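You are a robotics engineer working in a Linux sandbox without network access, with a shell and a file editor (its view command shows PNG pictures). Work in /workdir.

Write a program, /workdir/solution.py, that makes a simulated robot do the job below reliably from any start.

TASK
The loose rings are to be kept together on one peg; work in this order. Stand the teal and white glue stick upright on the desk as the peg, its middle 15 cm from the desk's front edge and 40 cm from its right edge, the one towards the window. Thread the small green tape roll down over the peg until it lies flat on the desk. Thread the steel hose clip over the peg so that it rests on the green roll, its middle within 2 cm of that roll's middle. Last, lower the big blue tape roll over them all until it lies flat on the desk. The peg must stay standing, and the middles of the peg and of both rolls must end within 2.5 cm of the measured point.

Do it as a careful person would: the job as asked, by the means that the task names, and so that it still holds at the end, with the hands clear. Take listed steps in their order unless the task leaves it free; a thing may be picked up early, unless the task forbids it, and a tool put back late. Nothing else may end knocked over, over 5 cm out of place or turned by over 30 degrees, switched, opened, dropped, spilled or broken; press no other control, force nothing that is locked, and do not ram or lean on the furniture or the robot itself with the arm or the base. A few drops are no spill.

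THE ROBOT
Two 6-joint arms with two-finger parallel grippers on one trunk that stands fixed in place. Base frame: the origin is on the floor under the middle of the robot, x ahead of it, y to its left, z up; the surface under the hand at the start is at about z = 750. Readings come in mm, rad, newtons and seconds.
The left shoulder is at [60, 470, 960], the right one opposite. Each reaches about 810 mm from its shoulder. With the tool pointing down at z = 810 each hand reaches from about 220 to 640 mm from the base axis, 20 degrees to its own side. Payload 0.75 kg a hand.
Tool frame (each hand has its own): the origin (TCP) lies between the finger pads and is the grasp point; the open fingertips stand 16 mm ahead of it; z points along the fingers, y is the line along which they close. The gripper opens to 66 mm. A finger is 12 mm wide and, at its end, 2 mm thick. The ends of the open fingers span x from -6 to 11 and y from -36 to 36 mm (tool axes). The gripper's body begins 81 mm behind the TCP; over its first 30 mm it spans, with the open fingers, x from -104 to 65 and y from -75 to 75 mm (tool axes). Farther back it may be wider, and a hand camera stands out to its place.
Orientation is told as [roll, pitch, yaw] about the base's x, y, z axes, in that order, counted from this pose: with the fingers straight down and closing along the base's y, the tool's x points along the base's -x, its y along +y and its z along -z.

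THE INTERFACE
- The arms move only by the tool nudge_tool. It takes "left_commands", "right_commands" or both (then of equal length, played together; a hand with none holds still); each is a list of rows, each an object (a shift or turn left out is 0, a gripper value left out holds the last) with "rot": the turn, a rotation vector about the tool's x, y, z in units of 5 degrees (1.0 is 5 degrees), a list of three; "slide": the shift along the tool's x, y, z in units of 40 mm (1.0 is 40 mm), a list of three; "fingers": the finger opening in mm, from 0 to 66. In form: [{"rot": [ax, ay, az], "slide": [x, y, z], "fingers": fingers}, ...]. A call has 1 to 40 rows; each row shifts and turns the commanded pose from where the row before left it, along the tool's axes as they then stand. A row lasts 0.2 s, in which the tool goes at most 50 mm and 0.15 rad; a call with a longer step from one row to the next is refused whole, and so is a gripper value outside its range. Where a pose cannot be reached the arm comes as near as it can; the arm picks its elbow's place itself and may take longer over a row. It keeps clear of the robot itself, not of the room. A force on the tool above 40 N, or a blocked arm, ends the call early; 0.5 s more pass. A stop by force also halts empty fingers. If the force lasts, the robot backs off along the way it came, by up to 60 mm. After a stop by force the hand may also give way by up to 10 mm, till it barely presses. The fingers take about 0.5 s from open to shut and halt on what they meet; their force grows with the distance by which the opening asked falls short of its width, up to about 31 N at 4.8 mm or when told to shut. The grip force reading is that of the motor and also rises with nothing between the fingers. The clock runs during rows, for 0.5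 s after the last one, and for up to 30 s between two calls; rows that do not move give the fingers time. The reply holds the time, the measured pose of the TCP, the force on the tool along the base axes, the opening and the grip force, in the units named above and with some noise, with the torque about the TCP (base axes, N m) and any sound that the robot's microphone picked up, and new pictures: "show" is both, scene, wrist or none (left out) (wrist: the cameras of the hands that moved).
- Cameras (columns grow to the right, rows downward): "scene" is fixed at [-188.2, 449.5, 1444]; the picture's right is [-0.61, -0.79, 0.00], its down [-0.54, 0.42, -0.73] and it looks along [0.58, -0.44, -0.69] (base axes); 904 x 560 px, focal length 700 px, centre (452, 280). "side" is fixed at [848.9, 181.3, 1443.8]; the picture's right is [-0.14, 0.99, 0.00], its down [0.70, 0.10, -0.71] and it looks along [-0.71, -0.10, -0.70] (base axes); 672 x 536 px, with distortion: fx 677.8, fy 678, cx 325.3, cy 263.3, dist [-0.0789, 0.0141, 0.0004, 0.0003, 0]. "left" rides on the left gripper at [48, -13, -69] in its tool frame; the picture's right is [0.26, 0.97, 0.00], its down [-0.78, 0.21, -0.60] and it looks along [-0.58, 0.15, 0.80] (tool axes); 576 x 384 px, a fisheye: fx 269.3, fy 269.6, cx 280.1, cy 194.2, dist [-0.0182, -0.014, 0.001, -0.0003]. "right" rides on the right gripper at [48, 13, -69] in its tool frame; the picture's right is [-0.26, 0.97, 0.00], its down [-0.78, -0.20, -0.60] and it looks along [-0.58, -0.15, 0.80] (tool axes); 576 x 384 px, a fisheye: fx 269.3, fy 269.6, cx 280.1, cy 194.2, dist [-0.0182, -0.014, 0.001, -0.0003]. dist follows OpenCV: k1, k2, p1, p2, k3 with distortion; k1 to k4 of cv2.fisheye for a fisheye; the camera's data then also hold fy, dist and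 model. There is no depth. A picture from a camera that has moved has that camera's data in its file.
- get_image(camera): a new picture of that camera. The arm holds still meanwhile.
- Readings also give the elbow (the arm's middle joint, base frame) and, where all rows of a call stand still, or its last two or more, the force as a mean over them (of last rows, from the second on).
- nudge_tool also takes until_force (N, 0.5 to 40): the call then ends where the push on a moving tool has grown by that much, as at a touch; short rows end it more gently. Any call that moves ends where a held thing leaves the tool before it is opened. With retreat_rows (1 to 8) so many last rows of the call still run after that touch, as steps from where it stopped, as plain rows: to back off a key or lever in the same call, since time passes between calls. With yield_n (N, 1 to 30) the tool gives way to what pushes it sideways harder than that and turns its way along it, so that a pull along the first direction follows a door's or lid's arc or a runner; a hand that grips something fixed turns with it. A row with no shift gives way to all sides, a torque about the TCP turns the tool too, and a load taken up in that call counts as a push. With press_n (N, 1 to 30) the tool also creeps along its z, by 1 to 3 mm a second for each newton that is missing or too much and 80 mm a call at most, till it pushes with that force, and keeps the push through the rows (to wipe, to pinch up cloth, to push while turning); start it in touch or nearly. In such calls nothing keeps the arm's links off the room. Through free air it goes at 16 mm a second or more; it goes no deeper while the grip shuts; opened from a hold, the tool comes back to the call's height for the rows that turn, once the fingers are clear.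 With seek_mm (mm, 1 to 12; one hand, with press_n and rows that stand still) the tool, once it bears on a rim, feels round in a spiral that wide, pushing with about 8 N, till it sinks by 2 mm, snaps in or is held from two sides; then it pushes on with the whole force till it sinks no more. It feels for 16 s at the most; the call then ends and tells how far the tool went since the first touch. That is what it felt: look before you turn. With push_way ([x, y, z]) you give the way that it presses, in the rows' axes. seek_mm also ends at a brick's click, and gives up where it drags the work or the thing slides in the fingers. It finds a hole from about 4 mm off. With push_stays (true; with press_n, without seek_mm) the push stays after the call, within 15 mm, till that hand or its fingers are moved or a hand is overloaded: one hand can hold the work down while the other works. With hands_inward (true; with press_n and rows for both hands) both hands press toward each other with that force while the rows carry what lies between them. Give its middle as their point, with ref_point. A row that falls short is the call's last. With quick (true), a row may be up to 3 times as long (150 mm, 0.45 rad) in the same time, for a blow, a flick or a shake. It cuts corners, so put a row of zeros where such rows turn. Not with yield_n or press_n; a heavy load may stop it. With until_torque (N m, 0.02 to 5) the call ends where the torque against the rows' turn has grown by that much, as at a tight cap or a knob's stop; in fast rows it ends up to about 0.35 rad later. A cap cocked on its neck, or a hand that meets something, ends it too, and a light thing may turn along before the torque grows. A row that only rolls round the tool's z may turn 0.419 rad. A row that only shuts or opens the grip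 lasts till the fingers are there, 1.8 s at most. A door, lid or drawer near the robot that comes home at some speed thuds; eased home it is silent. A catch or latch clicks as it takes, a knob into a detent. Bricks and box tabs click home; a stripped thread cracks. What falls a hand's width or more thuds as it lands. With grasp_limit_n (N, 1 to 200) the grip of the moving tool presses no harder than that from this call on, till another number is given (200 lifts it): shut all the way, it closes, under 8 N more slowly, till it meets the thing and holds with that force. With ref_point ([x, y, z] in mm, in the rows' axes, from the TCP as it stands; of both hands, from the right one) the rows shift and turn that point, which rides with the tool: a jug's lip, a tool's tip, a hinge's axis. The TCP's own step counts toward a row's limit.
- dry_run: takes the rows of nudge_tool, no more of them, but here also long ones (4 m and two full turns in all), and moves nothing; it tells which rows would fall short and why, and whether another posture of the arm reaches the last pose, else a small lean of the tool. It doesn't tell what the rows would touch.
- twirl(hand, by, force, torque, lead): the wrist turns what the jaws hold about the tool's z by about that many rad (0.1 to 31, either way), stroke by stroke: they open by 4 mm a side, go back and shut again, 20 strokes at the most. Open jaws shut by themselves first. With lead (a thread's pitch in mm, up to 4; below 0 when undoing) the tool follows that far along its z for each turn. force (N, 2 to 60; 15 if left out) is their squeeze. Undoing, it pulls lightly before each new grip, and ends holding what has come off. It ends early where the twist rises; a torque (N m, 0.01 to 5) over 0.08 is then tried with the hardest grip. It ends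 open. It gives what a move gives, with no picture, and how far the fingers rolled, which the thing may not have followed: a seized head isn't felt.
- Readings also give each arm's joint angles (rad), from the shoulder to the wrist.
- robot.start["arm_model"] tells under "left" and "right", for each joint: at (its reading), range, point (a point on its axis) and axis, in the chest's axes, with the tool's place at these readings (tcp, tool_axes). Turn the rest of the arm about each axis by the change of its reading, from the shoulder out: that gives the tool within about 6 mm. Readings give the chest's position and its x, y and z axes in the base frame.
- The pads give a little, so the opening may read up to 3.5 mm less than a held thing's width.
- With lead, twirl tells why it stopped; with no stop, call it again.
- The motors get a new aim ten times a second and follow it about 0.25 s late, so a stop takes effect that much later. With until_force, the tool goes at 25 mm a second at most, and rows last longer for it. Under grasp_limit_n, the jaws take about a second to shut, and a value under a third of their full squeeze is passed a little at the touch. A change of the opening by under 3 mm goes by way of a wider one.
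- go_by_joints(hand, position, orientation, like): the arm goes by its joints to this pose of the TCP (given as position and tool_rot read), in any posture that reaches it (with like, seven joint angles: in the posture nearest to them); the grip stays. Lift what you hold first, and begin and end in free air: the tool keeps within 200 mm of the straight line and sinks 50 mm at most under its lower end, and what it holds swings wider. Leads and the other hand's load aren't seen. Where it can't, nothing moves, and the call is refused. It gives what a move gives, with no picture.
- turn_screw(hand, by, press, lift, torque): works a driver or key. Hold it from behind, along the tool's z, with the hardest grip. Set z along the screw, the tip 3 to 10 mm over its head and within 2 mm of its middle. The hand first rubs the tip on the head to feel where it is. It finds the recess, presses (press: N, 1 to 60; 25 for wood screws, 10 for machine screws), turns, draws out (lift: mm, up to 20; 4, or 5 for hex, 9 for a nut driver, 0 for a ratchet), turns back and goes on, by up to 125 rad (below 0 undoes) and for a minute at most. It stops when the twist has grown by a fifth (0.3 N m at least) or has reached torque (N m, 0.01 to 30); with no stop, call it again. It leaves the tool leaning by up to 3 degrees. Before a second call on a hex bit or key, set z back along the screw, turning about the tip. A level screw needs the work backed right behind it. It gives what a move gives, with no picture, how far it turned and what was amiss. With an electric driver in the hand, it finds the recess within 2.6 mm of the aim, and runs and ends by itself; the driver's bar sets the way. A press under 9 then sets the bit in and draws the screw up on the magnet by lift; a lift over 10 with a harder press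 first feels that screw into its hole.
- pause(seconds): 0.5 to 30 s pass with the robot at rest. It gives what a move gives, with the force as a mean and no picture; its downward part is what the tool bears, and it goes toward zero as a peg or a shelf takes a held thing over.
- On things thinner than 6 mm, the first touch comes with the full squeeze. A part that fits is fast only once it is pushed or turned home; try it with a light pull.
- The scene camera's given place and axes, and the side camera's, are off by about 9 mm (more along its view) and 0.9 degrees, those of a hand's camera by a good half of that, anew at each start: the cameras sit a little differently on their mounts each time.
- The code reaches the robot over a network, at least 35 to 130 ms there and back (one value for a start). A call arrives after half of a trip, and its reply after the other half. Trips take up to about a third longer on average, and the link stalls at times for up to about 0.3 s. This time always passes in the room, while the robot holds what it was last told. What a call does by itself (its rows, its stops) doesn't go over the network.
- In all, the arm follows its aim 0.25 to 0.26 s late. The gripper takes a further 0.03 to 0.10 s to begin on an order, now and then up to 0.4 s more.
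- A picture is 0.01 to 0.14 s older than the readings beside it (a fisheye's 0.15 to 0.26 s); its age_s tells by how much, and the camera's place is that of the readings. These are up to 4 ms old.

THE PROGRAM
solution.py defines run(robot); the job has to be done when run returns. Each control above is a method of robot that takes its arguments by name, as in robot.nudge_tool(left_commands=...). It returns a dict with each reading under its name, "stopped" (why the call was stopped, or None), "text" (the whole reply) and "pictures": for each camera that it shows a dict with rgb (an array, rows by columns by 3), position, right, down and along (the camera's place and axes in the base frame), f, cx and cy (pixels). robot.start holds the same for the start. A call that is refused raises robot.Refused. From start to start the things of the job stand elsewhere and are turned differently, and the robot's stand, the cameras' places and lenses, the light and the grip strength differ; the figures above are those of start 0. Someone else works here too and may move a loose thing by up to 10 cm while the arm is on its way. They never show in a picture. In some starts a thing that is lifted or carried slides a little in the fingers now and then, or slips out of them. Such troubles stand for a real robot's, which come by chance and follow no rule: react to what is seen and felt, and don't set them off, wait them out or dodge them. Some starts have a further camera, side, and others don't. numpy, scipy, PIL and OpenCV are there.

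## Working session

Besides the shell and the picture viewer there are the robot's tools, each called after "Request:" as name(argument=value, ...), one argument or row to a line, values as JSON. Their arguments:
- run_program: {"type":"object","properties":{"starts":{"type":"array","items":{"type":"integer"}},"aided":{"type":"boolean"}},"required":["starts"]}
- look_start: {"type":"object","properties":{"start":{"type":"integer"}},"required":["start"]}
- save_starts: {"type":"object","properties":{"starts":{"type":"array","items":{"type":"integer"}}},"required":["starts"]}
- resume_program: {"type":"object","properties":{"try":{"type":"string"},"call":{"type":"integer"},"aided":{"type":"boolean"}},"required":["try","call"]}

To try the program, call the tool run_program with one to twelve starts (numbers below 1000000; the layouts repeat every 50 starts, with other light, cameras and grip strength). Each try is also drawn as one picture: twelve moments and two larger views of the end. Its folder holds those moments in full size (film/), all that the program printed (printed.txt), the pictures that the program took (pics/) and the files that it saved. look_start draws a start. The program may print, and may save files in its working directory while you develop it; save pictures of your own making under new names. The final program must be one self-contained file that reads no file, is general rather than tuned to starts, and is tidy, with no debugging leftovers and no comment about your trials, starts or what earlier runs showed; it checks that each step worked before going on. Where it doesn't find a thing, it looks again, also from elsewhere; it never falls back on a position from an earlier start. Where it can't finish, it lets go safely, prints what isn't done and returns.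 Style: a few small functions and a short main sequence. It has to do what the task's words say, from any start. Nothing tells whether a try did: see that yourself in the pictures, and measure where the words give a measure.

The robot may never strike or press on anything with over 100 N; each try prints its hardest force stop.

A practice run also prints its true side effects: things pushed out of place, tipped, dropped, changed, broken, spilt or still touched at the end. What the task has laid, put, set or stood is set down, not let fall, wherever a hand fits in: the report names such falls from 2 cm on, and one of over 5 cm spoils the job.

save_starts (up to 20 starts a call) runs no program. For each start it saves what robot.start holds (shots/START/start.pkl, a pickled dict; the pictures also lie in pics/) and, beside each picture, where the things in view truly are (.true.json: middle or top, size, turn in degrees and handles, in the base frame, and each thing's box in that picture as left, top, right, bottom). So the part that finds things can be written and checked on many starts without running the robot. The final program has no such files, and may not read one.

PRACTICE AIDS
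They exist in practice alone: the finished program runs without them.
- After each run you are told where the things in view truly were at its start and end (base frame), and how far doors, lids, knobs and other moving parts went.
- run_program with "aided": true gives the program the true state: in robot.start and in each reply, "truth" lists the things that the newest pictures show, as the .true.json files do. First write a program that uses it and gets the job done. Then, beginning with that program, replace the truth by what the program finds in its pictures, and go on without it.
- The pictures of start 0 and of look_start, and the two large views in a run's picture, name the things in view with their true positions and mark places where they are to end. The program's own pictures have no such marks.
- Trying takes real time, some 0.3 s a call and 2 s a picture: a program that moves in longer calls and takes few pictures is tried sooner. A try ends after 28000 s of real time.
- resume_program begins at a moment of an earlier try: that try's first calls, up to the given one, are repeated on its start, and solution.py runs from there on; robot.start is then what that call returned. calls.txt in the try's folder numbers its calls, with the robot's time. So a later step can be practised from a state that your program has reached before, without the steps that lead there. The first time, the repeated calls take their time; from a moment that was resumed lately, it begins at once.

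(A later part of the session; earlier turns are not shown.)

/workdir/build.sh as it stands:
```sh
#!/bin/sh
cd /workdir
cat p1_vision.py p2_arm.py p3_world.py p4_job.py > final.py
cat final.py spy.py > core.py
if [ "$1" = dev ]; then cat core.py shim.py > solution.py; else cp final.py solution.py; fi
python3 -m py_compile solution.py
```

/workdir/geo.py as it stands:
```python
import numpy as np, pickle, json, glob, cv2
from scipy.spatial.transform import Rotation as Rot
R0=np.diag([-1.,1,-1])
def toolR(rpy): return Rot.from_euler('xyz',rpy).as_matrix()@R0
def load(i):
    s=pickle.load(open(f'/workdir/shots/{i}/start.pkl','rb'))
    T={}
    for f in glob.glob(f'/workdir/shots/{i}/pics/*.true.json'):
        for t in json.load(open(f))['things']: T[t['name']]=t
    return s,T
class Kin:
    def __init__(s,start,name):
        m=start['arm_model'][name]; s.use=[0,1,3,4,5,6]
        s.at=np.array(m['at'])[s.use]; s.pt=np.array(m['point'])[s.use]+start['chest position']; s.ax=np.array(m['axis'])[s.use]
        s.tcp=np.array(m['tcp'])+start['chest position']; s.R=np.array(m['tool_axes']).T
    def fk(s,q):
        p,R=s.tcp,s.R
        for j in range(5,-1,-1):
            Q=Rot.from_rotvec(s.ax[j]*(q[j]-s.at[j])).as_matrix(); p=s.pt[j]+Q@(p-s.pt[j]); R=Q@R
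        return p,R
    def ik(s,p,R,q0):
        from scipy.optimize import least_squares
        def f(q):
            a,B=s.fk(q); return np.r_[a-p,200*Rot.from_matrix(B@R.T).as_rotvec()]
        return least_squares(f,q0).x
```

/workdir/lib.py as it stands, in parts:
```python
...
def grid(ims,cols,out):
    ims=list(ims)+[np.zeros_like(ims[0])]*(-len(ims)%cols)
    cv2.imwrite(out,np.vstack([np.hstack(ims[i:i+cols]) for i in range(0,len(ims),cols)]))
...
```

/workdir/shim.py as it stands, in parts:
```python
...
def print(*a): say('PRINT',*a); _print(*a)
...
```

View /workdir/tmp/a.png

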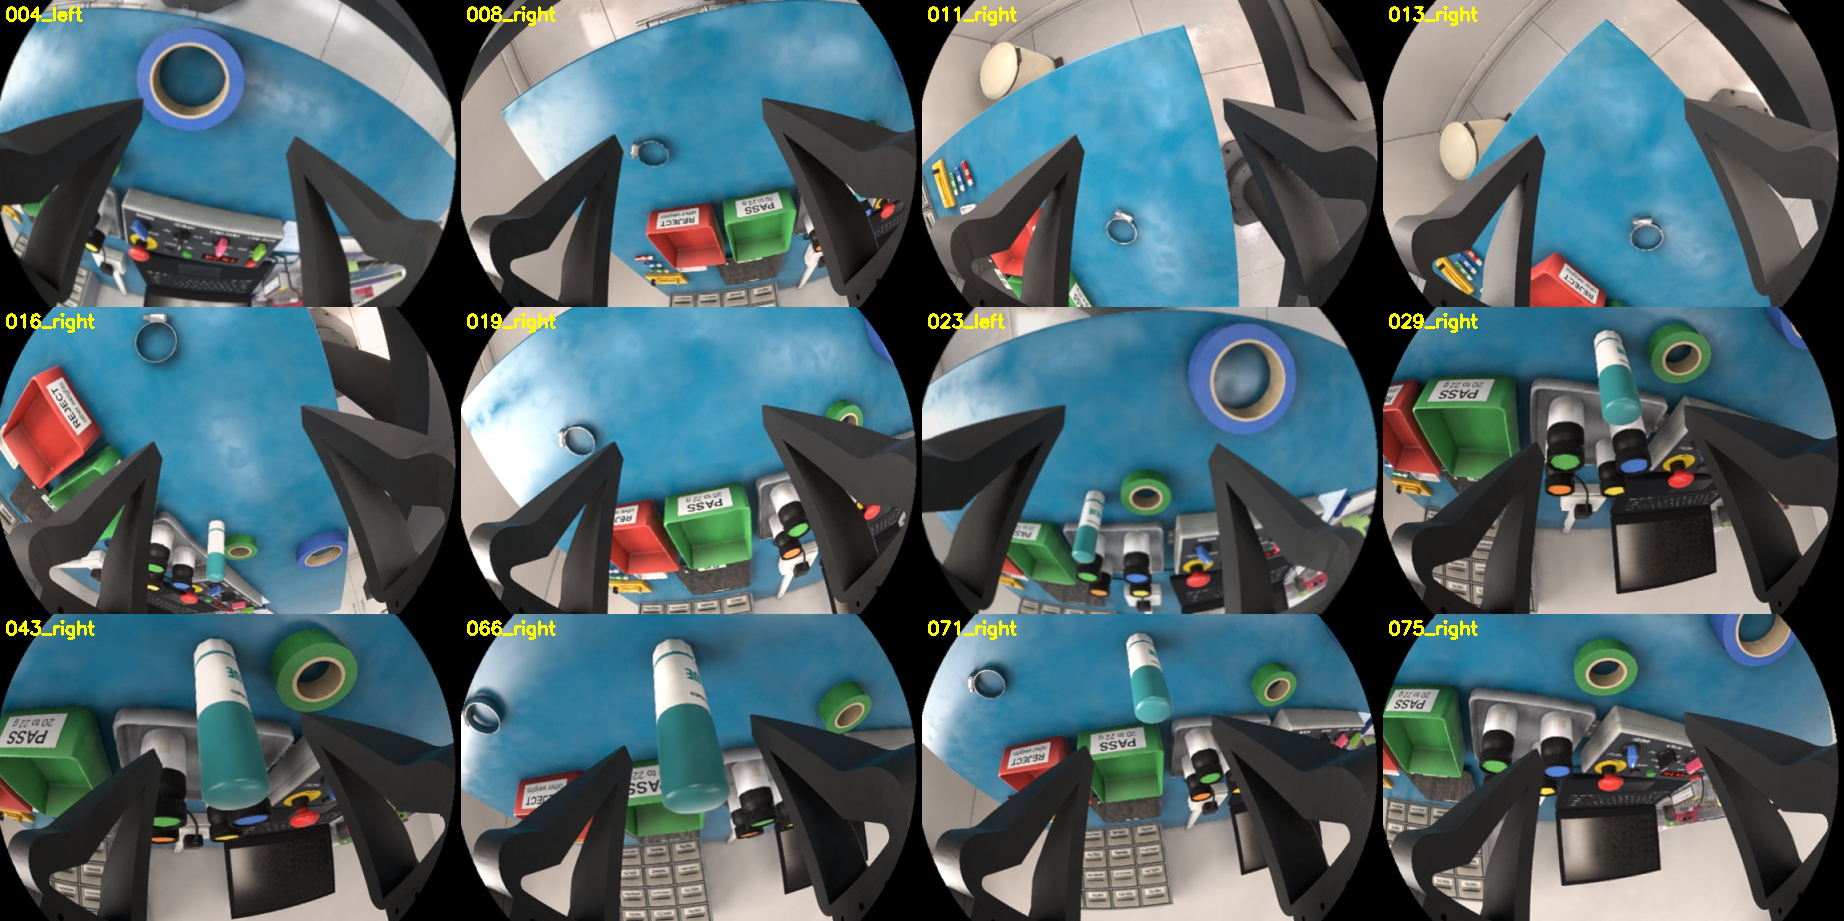

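```bash
cd /workdir && python3 - <<'E'
import glob,cv2,numpy as np
from lib import grid
F=sorted(glob.glob('runs/047_start231/film/*.png')); print(cv2.imread(F[0]).shape,[f[-11:] for f in F])
ims=[]
for f in F[4:12]:
    im=cv2.imread(f); h,w=im.shape[:2]; im=cv2.resize(im[int(h*.62):int(h*.98),int(w*.12):int(w*.42)],(440,340),interpolation=cv2.INTER_CUBIC)
    for x in range(0,440,40): cv2.line(im,(x,0),(x,340),(255,255,255),1)
    for y in range(0,340,40): cv2.line(im,(0,y),(440,y),(255,255,255),1)
    cv2.putText(im,f.split('/')[-1][:-4],(5,20),0,.6,(0,255,255),2); ims.append(im)
grid(ims,4,'tmp/a.png')
E
```

```text
(400, 640, 3) ['m/00_0s.png', '/01_20s.png', '/02_45s.png', '/03_64s.png', '/04_82s.png', '05_105s.png', '06_127s.png', '07_158s.png', '08_189s.png', '09_222s.png', '10_277s.png', '11_324s.png']
```

View /workdir/tmp/a.png

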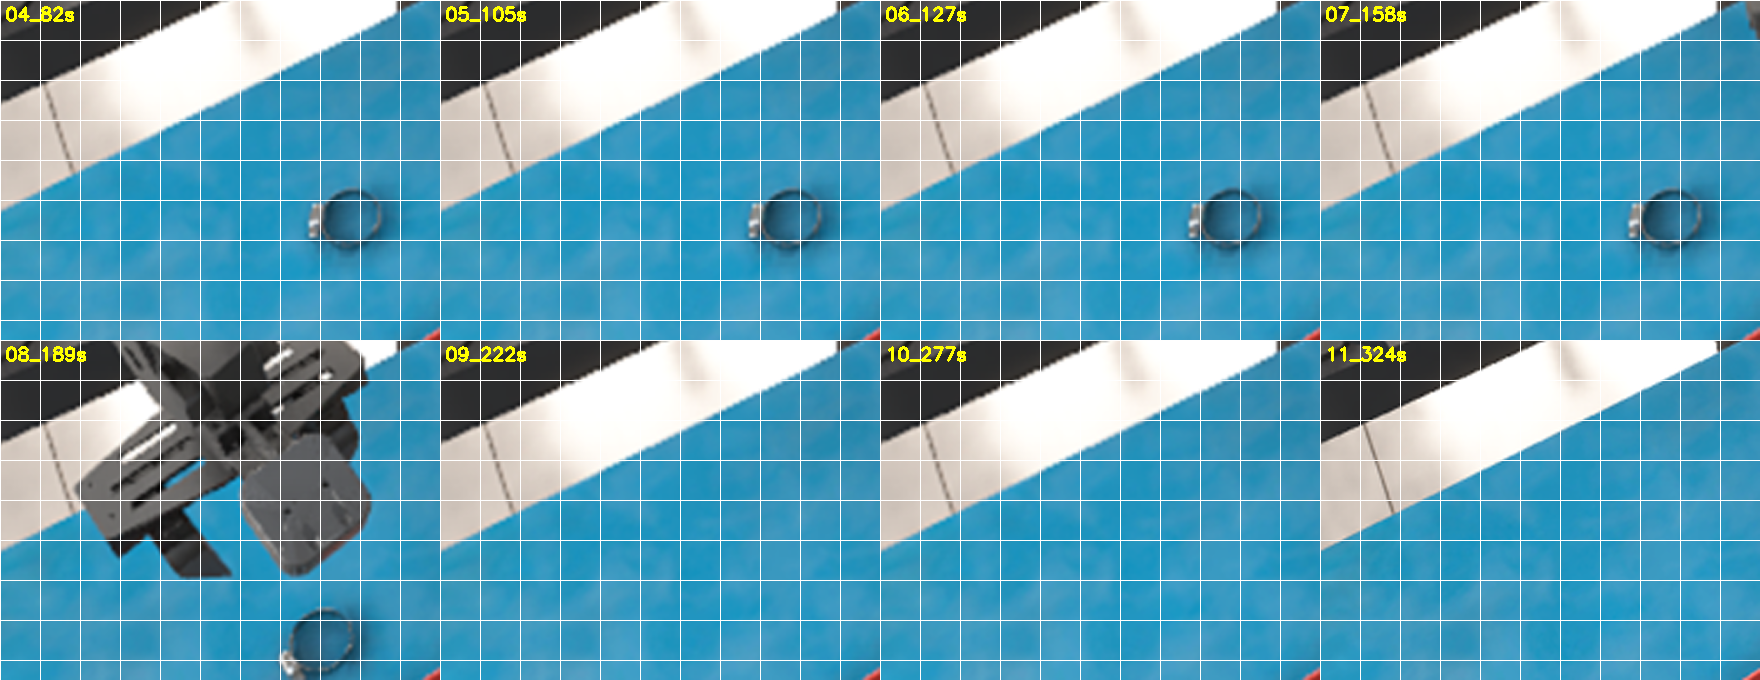

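```bash
cd /workdir && python3 - <<'E'
import glob,cv2,numpy as np
from lib import grid
F=sorted(glob.glob('runs/047_start231/film/*.png'))
im=cv2.imread(F[-1]).astype(int); m=((im[...,0]-im[...,1]>50)&(im[...,2]>40)&(abs(im[...,1]-im[...,2])<50)).astype(np.uint8)
n,l,st,c=cv2.connectedComponentsWithStats(m); k=1+st[1:,4].argmax(); cx,cy=c[k].astype(int); print(cx,cy)
ims=[]
for f in F[5:12]:
    im=cv2.resize(cv2.imread(f)[cy-55:cy+35,cx-45:cx+45],None,fx=3,fy=3,interpolation=cv2.INTER_CUBIC)
    for x in range(0,270,45): cv2.line(im,(x,0),(x,270),(255,255,255),1); cv2.line(im,(0,x),(270,x),(255,255,255),1)
    cv2.putText(im,f.split('/')[-1][:-4],(5,20),0,.6,(0,255,255),2); ims.append(im)
grid(ims,7,'tmp/a.png')
E
```

```text
315 294
```

View /workdir/tmp/a.png

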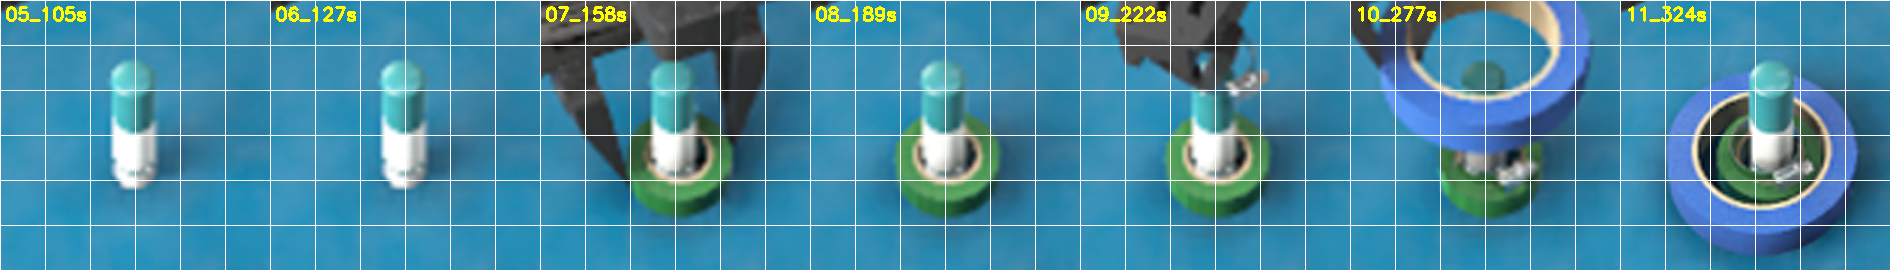

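```bash
cd /workdir && python3 - <<'E'
import glob,cv2,numpy as np,json
from lib import grid
np.set_printoptions(precision=1,suppress=True)
F=sorted(glob.glob('runs/047_start231/pics/*.png')); ims=[]
for f in F[-10:]:
    j=json.load(open(f[:-3]+'json')); print(f[-13:],np.array(j['position']),np.round(j['along'],3).tolist())
    im=cv2.imread(f)[0:290,60:440]; cv2.putText(im,f.split('/')[-1][:-4],(5,20),0,.6,(0,255,255),2); ims.append(im)
grid(ims,5,'tmp/a.png')
E
tail -32 runs/047_start231/calls.txt | awk '{printf "%s:%s ",$1,$2}'
```

```text
200_right.png [ 312.2 -119.2  944.8] [0.806, -0.405, -0.431]
204_right.png [ 311.8 -118.1  921.4] [0.803, -0.417, -0.425]
207_right.png [ 312.6 -119.9  902.4] [0.803, -0.42, -0.423]
210_right.png [ 312.5 -118.4  875.8] [0.804, -0.419, -0.423]
212_right.png [ 312.5 -118.6  854.2] [0.805, -0.416, -0.423]
215_right.png [ 313.2 -118.5  840. ] [0.8, -0.422, -0.427]
221_right.png [ 312.1 -119.1  824.3] [0.799, -0.426, -0.425]
223_right.png [ 313.1 -117.1  816.3] [0.806, -0.419, -0.418]
225_right.png [ 313.1 -116.3  815.5] [0.808, -0.415, -0.418]
228_right.png [256.4 -97.4 937.5] [0.809, -0.41, -0.421]
163:265.7 164:269.3 165:270.3 166:274.4 167:275.2 168:276.9 169:278.0 170:278.8 171:280.7 172:281.7 173:282.5 174:284.4 175:285.4 176:286.3 177:288.0 178:288.9 179:290.4 180:291.5 181:292.3 182:293.9 183:294.9 184:295.9 185:297.0 186:297.8 187:299.6 188:300.4 189:301.7 190:302.5 191:306.3 192:307.7 193:308.5 194:324.3 
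```

View /workdir/tmp/a.png

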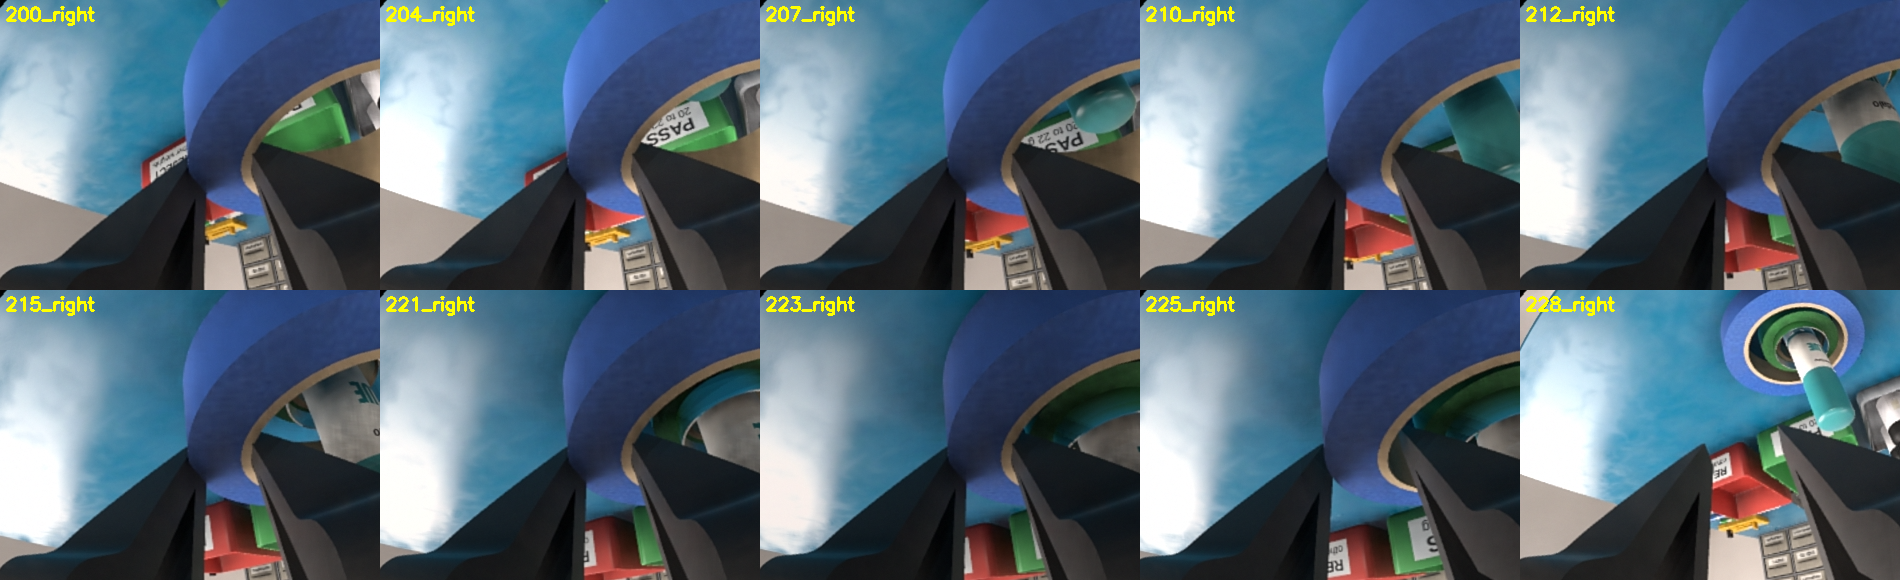

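```bash
cd /workdir && ./build.sh && cmp solution.py old/final_044.py && echo same && wc -l solution.py
```

```text
same
1090 solution.py
```

```bash
cd /workdir && cat p4_job.py
```

```text
# ---------------------------------------------------------------- looking around

PARKED = {"left": tool_frame([300, 380, 980], -20), "right": tool_frame([300, -380, 980], 20)}
# Where a hand's camera has the desk behind both fingertips: x, y to the hand's own side, and yaw.
FINGER_POSTS = [(295, 190, 0), (290, 100, 0), (305, 145, 10), (285, 235, -10), (315, 60, 0)]
# From where the right hand looks for the desk's corner: x, y, yaw and lean.
CORNER_POSTS = [(300, -400, 90, -25), (320, -400, 60, -25), (340, -420, 100, -20), (300, -460, 90, 0),
                (340, -520, 100, 0), (340, -330, 80, -25)]


def park(hand):
    if apart(hand.frame[:3, 3], PARKED[hand.side][:3, 3]) > 40:
        hand.travel(PARKED[hand.side])


def visit(world, hand, frame, opening=66):
    """Send an empty hand to a frame, with the other one out of its way."""
    park(world.left if hand is world.right else world.right)
    hand.travel(frame)
    if abs(hand.opening - opening) > 2:
        hand.fingers(opening)


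def calibrate(world, hand):
    """Take the true mount of a hand's camera from the picture that shows its fingertips best."""
    best, mount = .8, None
    for x, y, yaw in FINGER_POSTS:
        visit(world, hand, tool_frame([x, y if hand is world.left else -y, TRAVEL_Z + 20], yaw))
        matched, fitted = hand.fit_mount()
        if matched > best:
            best, mount = matched, fitted
        if best > .95:
            break
    if mount is None:
        raise Hopeless(f"the {hand.side} camera does not show the fingertips")
    hand.mount = mount


def find_desk(world):
    """Find the desk's corner, facing away from the window's glare, and confirm it from another post."""
    for x, y, yaw, lean in CORNER_POSTS * 2:
        visit(world, world.right, tool_frame([x, y, TRAVEL_Z + 20], yaw, lean))
        if world.desk.frame is not None and world.desk in world.look(world.right):
            return
        world.desk.frame = None
        world.look(world.right, world.desk)
    raise Hopeless("the desk's corner was not found")


def find_things(world):
    """Look from one post after the other till no thing is missing, but for seated rings under a thing askew."""
    for tries_left in range(2 * len(POSTS), -1, -1):
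        missing = [thing for thing in (world.blue, world.green, world.peg, world.clip) if thing.frame is None]
        covered = any(thing.askew for thing in world.things)
        if all(covered and thing.placed and thing is not world.peg for thing in missing):
            return
        if not tries_left:
            raise Hopeless(f"the {missing[0].name} was not found")
        depth, along, yaw = next(world.posts)
        hand = world.right if along < 480 else world.left
        visit(world, hand, tool_frame(carried(world.desk.frame, np.array([depth, along, TRAVEL_Z - DESK_Z])), yaw))
        world.look(hand, *missing)


def confirm(world, hand, tool, thing):
    """Look at a thing that the hand has left at the tool's frame, from other sides too if need be."""
    for yaw in np.radians([0, 30, -30, 60, -60]):
        turned = shifted(tool, np.r_[0, 0, 0, UP * yaw])
        if yaw == 0 or hand.strain(turned) < np.inf:
            hand.travel(stand_off(turned))
            if thing in world.look(hand, thing):
                return
    thing.frame = None
    raise Trouble(f"the {thing.name} is not where it was put")


# ---------------------------------------------------------------- planning

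PINCH = np.array([4.0, 0.0, 10.0])      # the middle of the pads' contact, in the tool's axes
DRAG = 50                               # how far a ring is drawn out of a tight spot

# A way to move a thing: the hand, the tool's frames for taking it and for setting it down, and its new frame.
Way = namedtuple("Way", "hand take give target")


def grips(thing):
    """The tool's frames on a thing, in the thing's frame, each with a cost."""
    hold = thing.hold
    for rank, lean in enumerate(hold.leans):
        for side in {hold.radius, -hold.radius}:
            yield rank * .15, tool_frame([0, side, hold.height], 0, lean) @ pose(-PINCH)


def opening_for(world, thing):
    """How wide the fingers come down on a thing; among nested things there is little room."""
    nested = any(apart(other.foot, thing.foot) < thing.radius for other in world.others(thing))
    return thing.hold.after if nested else thing.hold.before


def costs_of(world, hand, thing, tools, opening):
    """The cost, by room and reach, of each of some frames of the tool on a thing."""
    points = np.array([carried(tool, gripper_points(opening)) for tool in tools])
    depth, _, height = within(world.desk.frame, points).T
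    room = np.array([np.maximum(FREE_DEPTH - depth, height - EQUIPMENT_HEIGHT).min(0),
                     np.maximum(points[..., 0] - BEAM_FRONT, points[..., 2] - BEAM_TOP).min(1),
                     *(other.clearance(points) for other in world.others(thing))])
    costs = np.where((room > 0) & (points[..., 2].min(1) > DESK_Z), 3 * np.exp(-abs(room) / 7), np.inf).sum(0)
    return costs + [hand.strain(tool) for tool in tools]


def best_turn(world, hand, thing, frame, grip, opening, yaws=Thing.yaws):
    """Turn a grip round a thing at a frame; gives the least cost and the tool's frame."""
    tools = [frame @ pose(0, turn(UP * np.radians(yaw))) @ grip for yaw in yaws]
    costs = costs_of(world, hand, thing, tools, opening)
    return costs.min(), tools[costs.argmin()]


def plan(world, hands, thing, targets):
    """The best way to bring a thing to the first of these frames that a hand can bring it to, if any."""
    takes = []
    for hand, (cost, grip) in product(hands, grips(thing)):
        to_take, take = best_turn(world, hand, thing, thing.frame, grip, opening_for(world, thing), thing.yaws)
        failures = sum(np.linalg.norm(difference(take, tried) * [1, 1, 1, 150, 150, 150]) < 20 for tried in world.tried)
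        if to_take < np.inf:
            takes.append((cost + to_take + failures, hand, grip, take))
    for target in targets:
        best, least = None, np.inf
        for cost, hand, grip, take in takes:
            to_give, give = best_turn(world, hand, thing, target, grip, thing.hold.width)
            cost += to_give + .1 * hand.strain(shifted(take, difference(give, take) / 2))
            if cost < least:
                best, least = Way(hand, take, give, target), cost
        if best:
            return best
    return None


def plan_drag(world, ring):
    """The best way to draw a ring to where it has more room, with the shut fingers in its hole, if any."""
    best, least = None, np.inf
    for heading in range(0, 360, 30):
        way = tilted(heading, 0)[:, 0]
        path = ring.foot + np.linspace(8, DRAG, 6)[:, None] * way
        depth = within(world.desk.frame, path)[:, 0]
        room = np.min([depth, FREE_DEPTH - depth, *(other.clearance(path[:, None]) for other in world.others(ring))], 0)
        if room.min() < ring.radius:
            continue
        for hand, yaw, lean in product(world.hands, range(0, 360, 20), (15, 5, 30, -10)):
            take = tool_frame(ring.foot + UP * ring.hold.height + 4 * way, yaw, lean) @ pose(-PINCH)
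            tools = [shifted(take, way * length) for length in np.linspace(0, DRAG + ring.hole - 9, 7)]
            cost = costs_of(world, hand, ring, tools, 0).max() + 10 * np.exp((ring.radius - room[-1]) / 20)
            if cost < least:
                best, least = Way(hand, take, tools[-1], shifted(ring.frame, way * DRAG)), cost
    return best


def free_spots(world, thing, hands):
    """Empty places on the desk for a thing, the roomiest and easiest to reach for these hands first."""
    places = lattice(np.arange(thing.radius + 20, FREE_DEPTH - thing.radius - 20, 15), range(100, 900, 15), [0])
    spots = carried(world.desk.frame, places)
    room = apart(spots, world.goal) - (world.green if thing in (world.peg, world.blue) else world.blue).radius
    for other in world.others(thing):
        room = np.minimum(room, other.clearance(spots[:, None]))
    room -= thing.radius
    reach = np.max([apart(spots, hand.points[1]) for hand in hands], 0)
    order = np.argsort(3 * np.exp(-room / 15) + np.exp((reach - 620) / 30) + 4 * np.exp(-places[:, 0] / 30))
    return spots[order[room[order] > 10]][:80:8]


def stopovers(world, thing):
    """Frames in which to leave a thing for the time being; a lying peg may have to be turned round first."""
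    spots = free_spots(world, thing, world.hands)
    yield from (pose(spot) for spot in spots)
    if thing.lies:
        for heading, spot in product((180, 150, 110, 280, 250, 70), spots):
            target = pose(spot + UP * thing.radius, tilted(heading, 90)) @ pose(-UP * thing.height / 2)
            axis = carried(target, np.linspace(0, thing.height)[:, None] * UP)
            room = min(within(world.desk.frame, axis)[:, 0].min() - 40,
                       *(other.clearance(axis) for other in world.others(thing)))
            if room > thing.radius + 10 and target[:3, 2] @ thing.frame[:3, 2] < .95:
                yield target


# ---------------------------------------------------------------- handling

def approach(world, hand, thing, tool, opening):
    """Come down to the tool's frame on a thing, looking at each step; the hand's shadow may spoil the last look."""
    planned, grip, to_do = thing.frame, np.linalg.solve(thing.frame, tool), things_left(world)
    world.tried.append(tool)
    visit(world, hand, stand_off(tool), opening)
    for height in (120, 70, 40, 22, 0, None):
        if thing not in world.look(hand, thing) and (thing.frame is None or height is not None):
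            thing.frame = None
            raise Trouble(f"the {thing.name} is not where it was")
        moved = difference(thing.frame, planned)
        if np.linalg.norm(moved[:3]) > 12 or np.linalg.norm(moved[3:]) > .35:
            raise Trouble(f"the {thing.name} lies otherwise than planned")
        if things_left(world) != to_do:
            raise Trouble("the stack looks different from close by")
        if height == 120:
            hand.travel(thing.frame @ grip)
        elif height is not None:
            hand.move(shifted(thing.frame @ grip, UP * height), 1.2 + height / 40)


def drag(world, ring, way):
    """Draw a ring over the desk, and see where it has got to."""
    approach(world, way.hand, ring, way.take, 0)
    way.hand.glide(shifted(way.hand.frame, difference(way.give, way.take)), 4)
    world.put(ring, way.target, 6)
    way.hand.rise()
    way.hand.fingers(66)
    confirm(world, way.hand, way.give, ring)


def pick(world, hand, thing, tool):
    """Grip a thing and lift it."""
    opening = opening_for(world, thing)
    approach(world, hand, thing, tool, opening)
    grip = np.linalg.solve(hand.frame, thing.frame)
    grip[1, 3] = np.sign(grip[1, 3]) * thing.hold.radius
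    hand.fingers(0)
    if not -5 < hand.opening - thing.hold.width < 3:
        hand.fingers(opening)
        raise Trouble(f"the fingers missed the {thing.name}")
    hand.load, hand.grip, thing.placed = thing, grip, False
    world.tried.clear()
    world.look(hand)
    hand.rise(thing.frame[:3, 2] if thing is world.peg and thing.askew else UP)


def level(hand, tool, target):
    """A frame near the tool's that has the held thing's foot and axis where a target's are."""
    axes = turn(np.cross((tool @ hand.grip)[:3, 2], target[:3, 2])) @ tool[:3, :3]
    return pose(target[:3, 3] - axes @ hand.grip[:3, 3], axes)


def lower(world, hand, tool, target):
    """Lower the held thing, looking at each step, till it bears on its target."""
    thing = hand.load
    for height in DESK_Z + np.array([106, 88, 60, 38, 24, 10]):
        if target()[2, 3] + 4 < height < (hand.frame @ hand.grip)[2, 3]:
            world.look(hand)
            hand.move(level(hand, tool, shifted(target(), UP * (height - target()[2, 3]))))
    world.look(hand)
    for _ in range(3):
        if hand.glide(level(hand, tool, shifted(target(), -2.5 * UP)), 4)[2] < 3.5:
            break
    world.look(hand)
    if thing.foot[2] > target()[2, 3] + 3.5 or thing.frame[:3, 2] @ target()[:3, 2] < np.cos(.12):
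        raise Trouble(f"the {thing.name} does not come to rest")


def place(world, hand, tool, target):
    """Carry the held thing to a target, set it down, let go and see that it stays."""
    thing = hand.load
    hand.travel(tool)
    lower(world, hand, tool, target)
    resting = level(hand, hand.frame, target()) @ hand.grip
    resting[:2, 3] = thing.foot[:2]
    world.put(thing, resting, 2)
    hand.load = None
    hand.fingers(thing.hold.after)
    world.look(hand)
    confirm(world, hand, tool, thing)


def set_aside(world, hand):
    """Put the held thing down on a free spot."""
    thing, grip = hand.load, np.linalg.inv(hand.grip)
    hand.rise()
    for spot in free_spots(world, thing, [hand]):
        cost, tool = best_turn(world, hand, thing, pose(spot), grip, thing.hold.width)
        if cost < np.inf:
            return place(world, hand, tool, lambda: pose(spot))
    raise Hopeless(f"there is no room for the {thing.name}")


def shift_one(world, things):
    """Bring the first of these things that a hand can move to a free spot; a ring with no room for a grip is drawn."""
    for thing in things:
        way = plan(world, world.hands, thing, stopovers(world, thing))
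        if way:
            pick(world, way.hand, thing, way.take)
            return place(world, way.hand, way.give, lambda: way.target)
    for ring in things:
        way = plan_drag(world, ring) if ring.hole and not ring.askew else None
        if way:
            return drag(world, ring, way)
    things[0].frame = None
    raise Trouble(f"no hand can move the {things[0].name} from where it seems to be")


# ---------------------------------------------------------------- the job

def seat_of(world, thing):
    """The frame where a thing belongs."""
    if thing is world.peg:
        return pose(world.goal)
    if thing is world.blue:
        return pose(world.green.foot)
    return pose(world.peg.foot + UP * world.green.height * (thing is world.clip))


def things_left(world):
    """The things that are still to be seated, in the task's order."""
    for index, thing in enumerate(world.things):
        if not thing.placed or thing.frame is None or thing.lies or thing.askew \
                or np.linalg.norm(thing.foot - seat_of(world, thing)[:3, 3]) > 12:
            return world.things[index:]
    return ()


def advance(world, thing, *later):
    """Bring a thing to its seat, or else clear the way or bring it within the right hand's reach."""
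    def seat():
        if things_left(world)[0] is not thing:
            raise Trouble(f"the {things_left(world)[0].name} has left its place")
        return seat_of(world, thing)

    in_way = [ring for ring in later if apart(ring.foot, world.goal) < ring.radius + max(thing.radius, 25) + 10]
    way = None if in_way else plan(world, [world.right], thing, [seat()])
    if way:
        pick(world, way.hand, thing, way.take)
        place(world, way.hand, way.give, seat)
        thing.placed = True
        return
    pinch = carried(thing.frame, UP[None] * thing.hold.height)
    neighbours = [ring for ring in later if ring.clearance(pinch) < thing.radius + 35]
    shift_one(world, in_way[-1:] or [thing, *neighbours])


def work(world, refused):
    """Take step after step from the state that things are in, till all are seated."""
    for _ in range(MOST_STEPS):
        try:
            for hand in world.hands:
                if hand.load:
                    set_aside(world, hand)
            if world.desk.frame is None:
                calibrate(world, world.left)
                calibrate(world, world.right)
                find_desk(world)
            find_things(world)
            if not things_left(world):
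                return
            askew = [thing for thing in world.things if thing.askew]
            if askew:
                shift_one(world, askew)
            else:
                advance(world, *things_left(world))
        except (Trouble, refused) as trouble:
            print(f"Trying again: {trouble}.")
    raise Hopeless("too many steps went wrong")


def withdraw(world, refused):
    """Put down what is still held and take the hands away."""
    for hand in world.hands:
        with suppress(Trouble, Hopeless, refused):
            if hand.load:
                set_aside(world, hand)
        with suppress(Trouble, refused):
            if hand.load:
                hand.move(shifted(hand.frame, UP * (DESK_Z - (hand.frame @ hand.grip)[2, 3])))
        with suppress(Trouble, refused):
            if hand.load:
                opening, hand.load = hand.load.hold.after, None
                hand.fingers(opening)
            park(hand)


def run(robot):
    world = World(robot)
    try:
        work(world, robot.Refused)
    except (Hopeless, np.linalg.LinAlgError) as reason:
        print(f"Giving up: {reason}.")
    withdraw(world, robot.Refused)
    left = [thing.name for thing in things_left(world)]
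    print(f"Not in place: {', '.join(left)}." if left else "The peg stands with all three rings on it.")
```

```bash
cd /workdir && ls runs/047_start231 && ls runs/047_start231/film && tail -60 runs/047_start231/calls.txt | cut -c1-220 && cat runs/047_start231/printed.txt
```

```text
calls.txt
film
film.png
pics
printed.txt
solution.py
00_0s.png
01_20s.png
02_45s.png
03_64s.png
04_82s.png
05_105s.png
06_127s.png
07_158s.png
08_189s.png
09_222s.png
10_277s.png
11_324s.png
135 228.3 s nudge_tool
136 229.2 s nudge_tool
137 230.9 s nudge_tool
138 231.7 s nudge_tool
139 233.3 s nudge_tool
140 234.1 s nudge_tool
141 235.6 s nudge_tool
142 236.5 s nudge_tool
143 237.8 s nudge_tool
144 238.7 s nudge_tool
145 242.2 s nudge_tool
146 243.2 s nudge_tool
147 244.1 s nudge_tool
148 247.5 s nudge_tool
149 248.3 s nudge_tool
150 249.1 s nudge_tool
151 250.8 s nudge_tool
152 251.7 s nudge_tool
153 253.9 s nudge_tool
154 254.7 s nudge_tool
155 256.6 s nudge_tool
156 257.4 s nudge_tool
157 259.2 s nudge_tool
158 260.1 s nudge_tool
159 261.7 s nudge_tool
160 262.8 s nudge_tool
161 263.6 s nudge_tool
162 264.8 s nudge_tool
163 265.7 s nudge_tool
164 269.3 s nudge_tool
165 270.3 s nudge_tool
166 274.4 s nudge_tool
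167 275.2 s nudge_tool
168 276.9 s nudge_tool
169 278.0 s nudge_tool
170 278.8 s nudge_tool
171 280.7 s nudge_tool
172 281.7 s nudge_tool
173 282.5 s nudge_tool
174 284.4 s nudge_tool
175 285.4 s nudge_tool
176 286.3 s nudge_tool
177 288.0 s nudge_tool
178 288.9 s nudge_tool
179 290.4 s nudge_tool
180 291.5 s nudge_tool
181 292.3 s nudge_tool
182 293.9 s nudge_tool
183 294.9 s nudge_tool
184 295.9 s nudge_tool
185 297.0 s nudge_tool
186 297.8 s nudge_tool
187 299.6 s nudge_tool
188 300.4 s nudge_tool
189 301.7 s nudge_tool
190 302.5 s nudge_tool
191 306.3 s nudge_tool
192 307.7 s nudge_tool
193 308.5 s nudge_tool
194 324.3 s nudge_tool
Trying again: the hose clip lies otherwise than planned.
Trying again: the hose clip lies otherwise than planned.
Trying again: the hose clip lies otherwise than planned.
The peg stands with all three rings on it.
```

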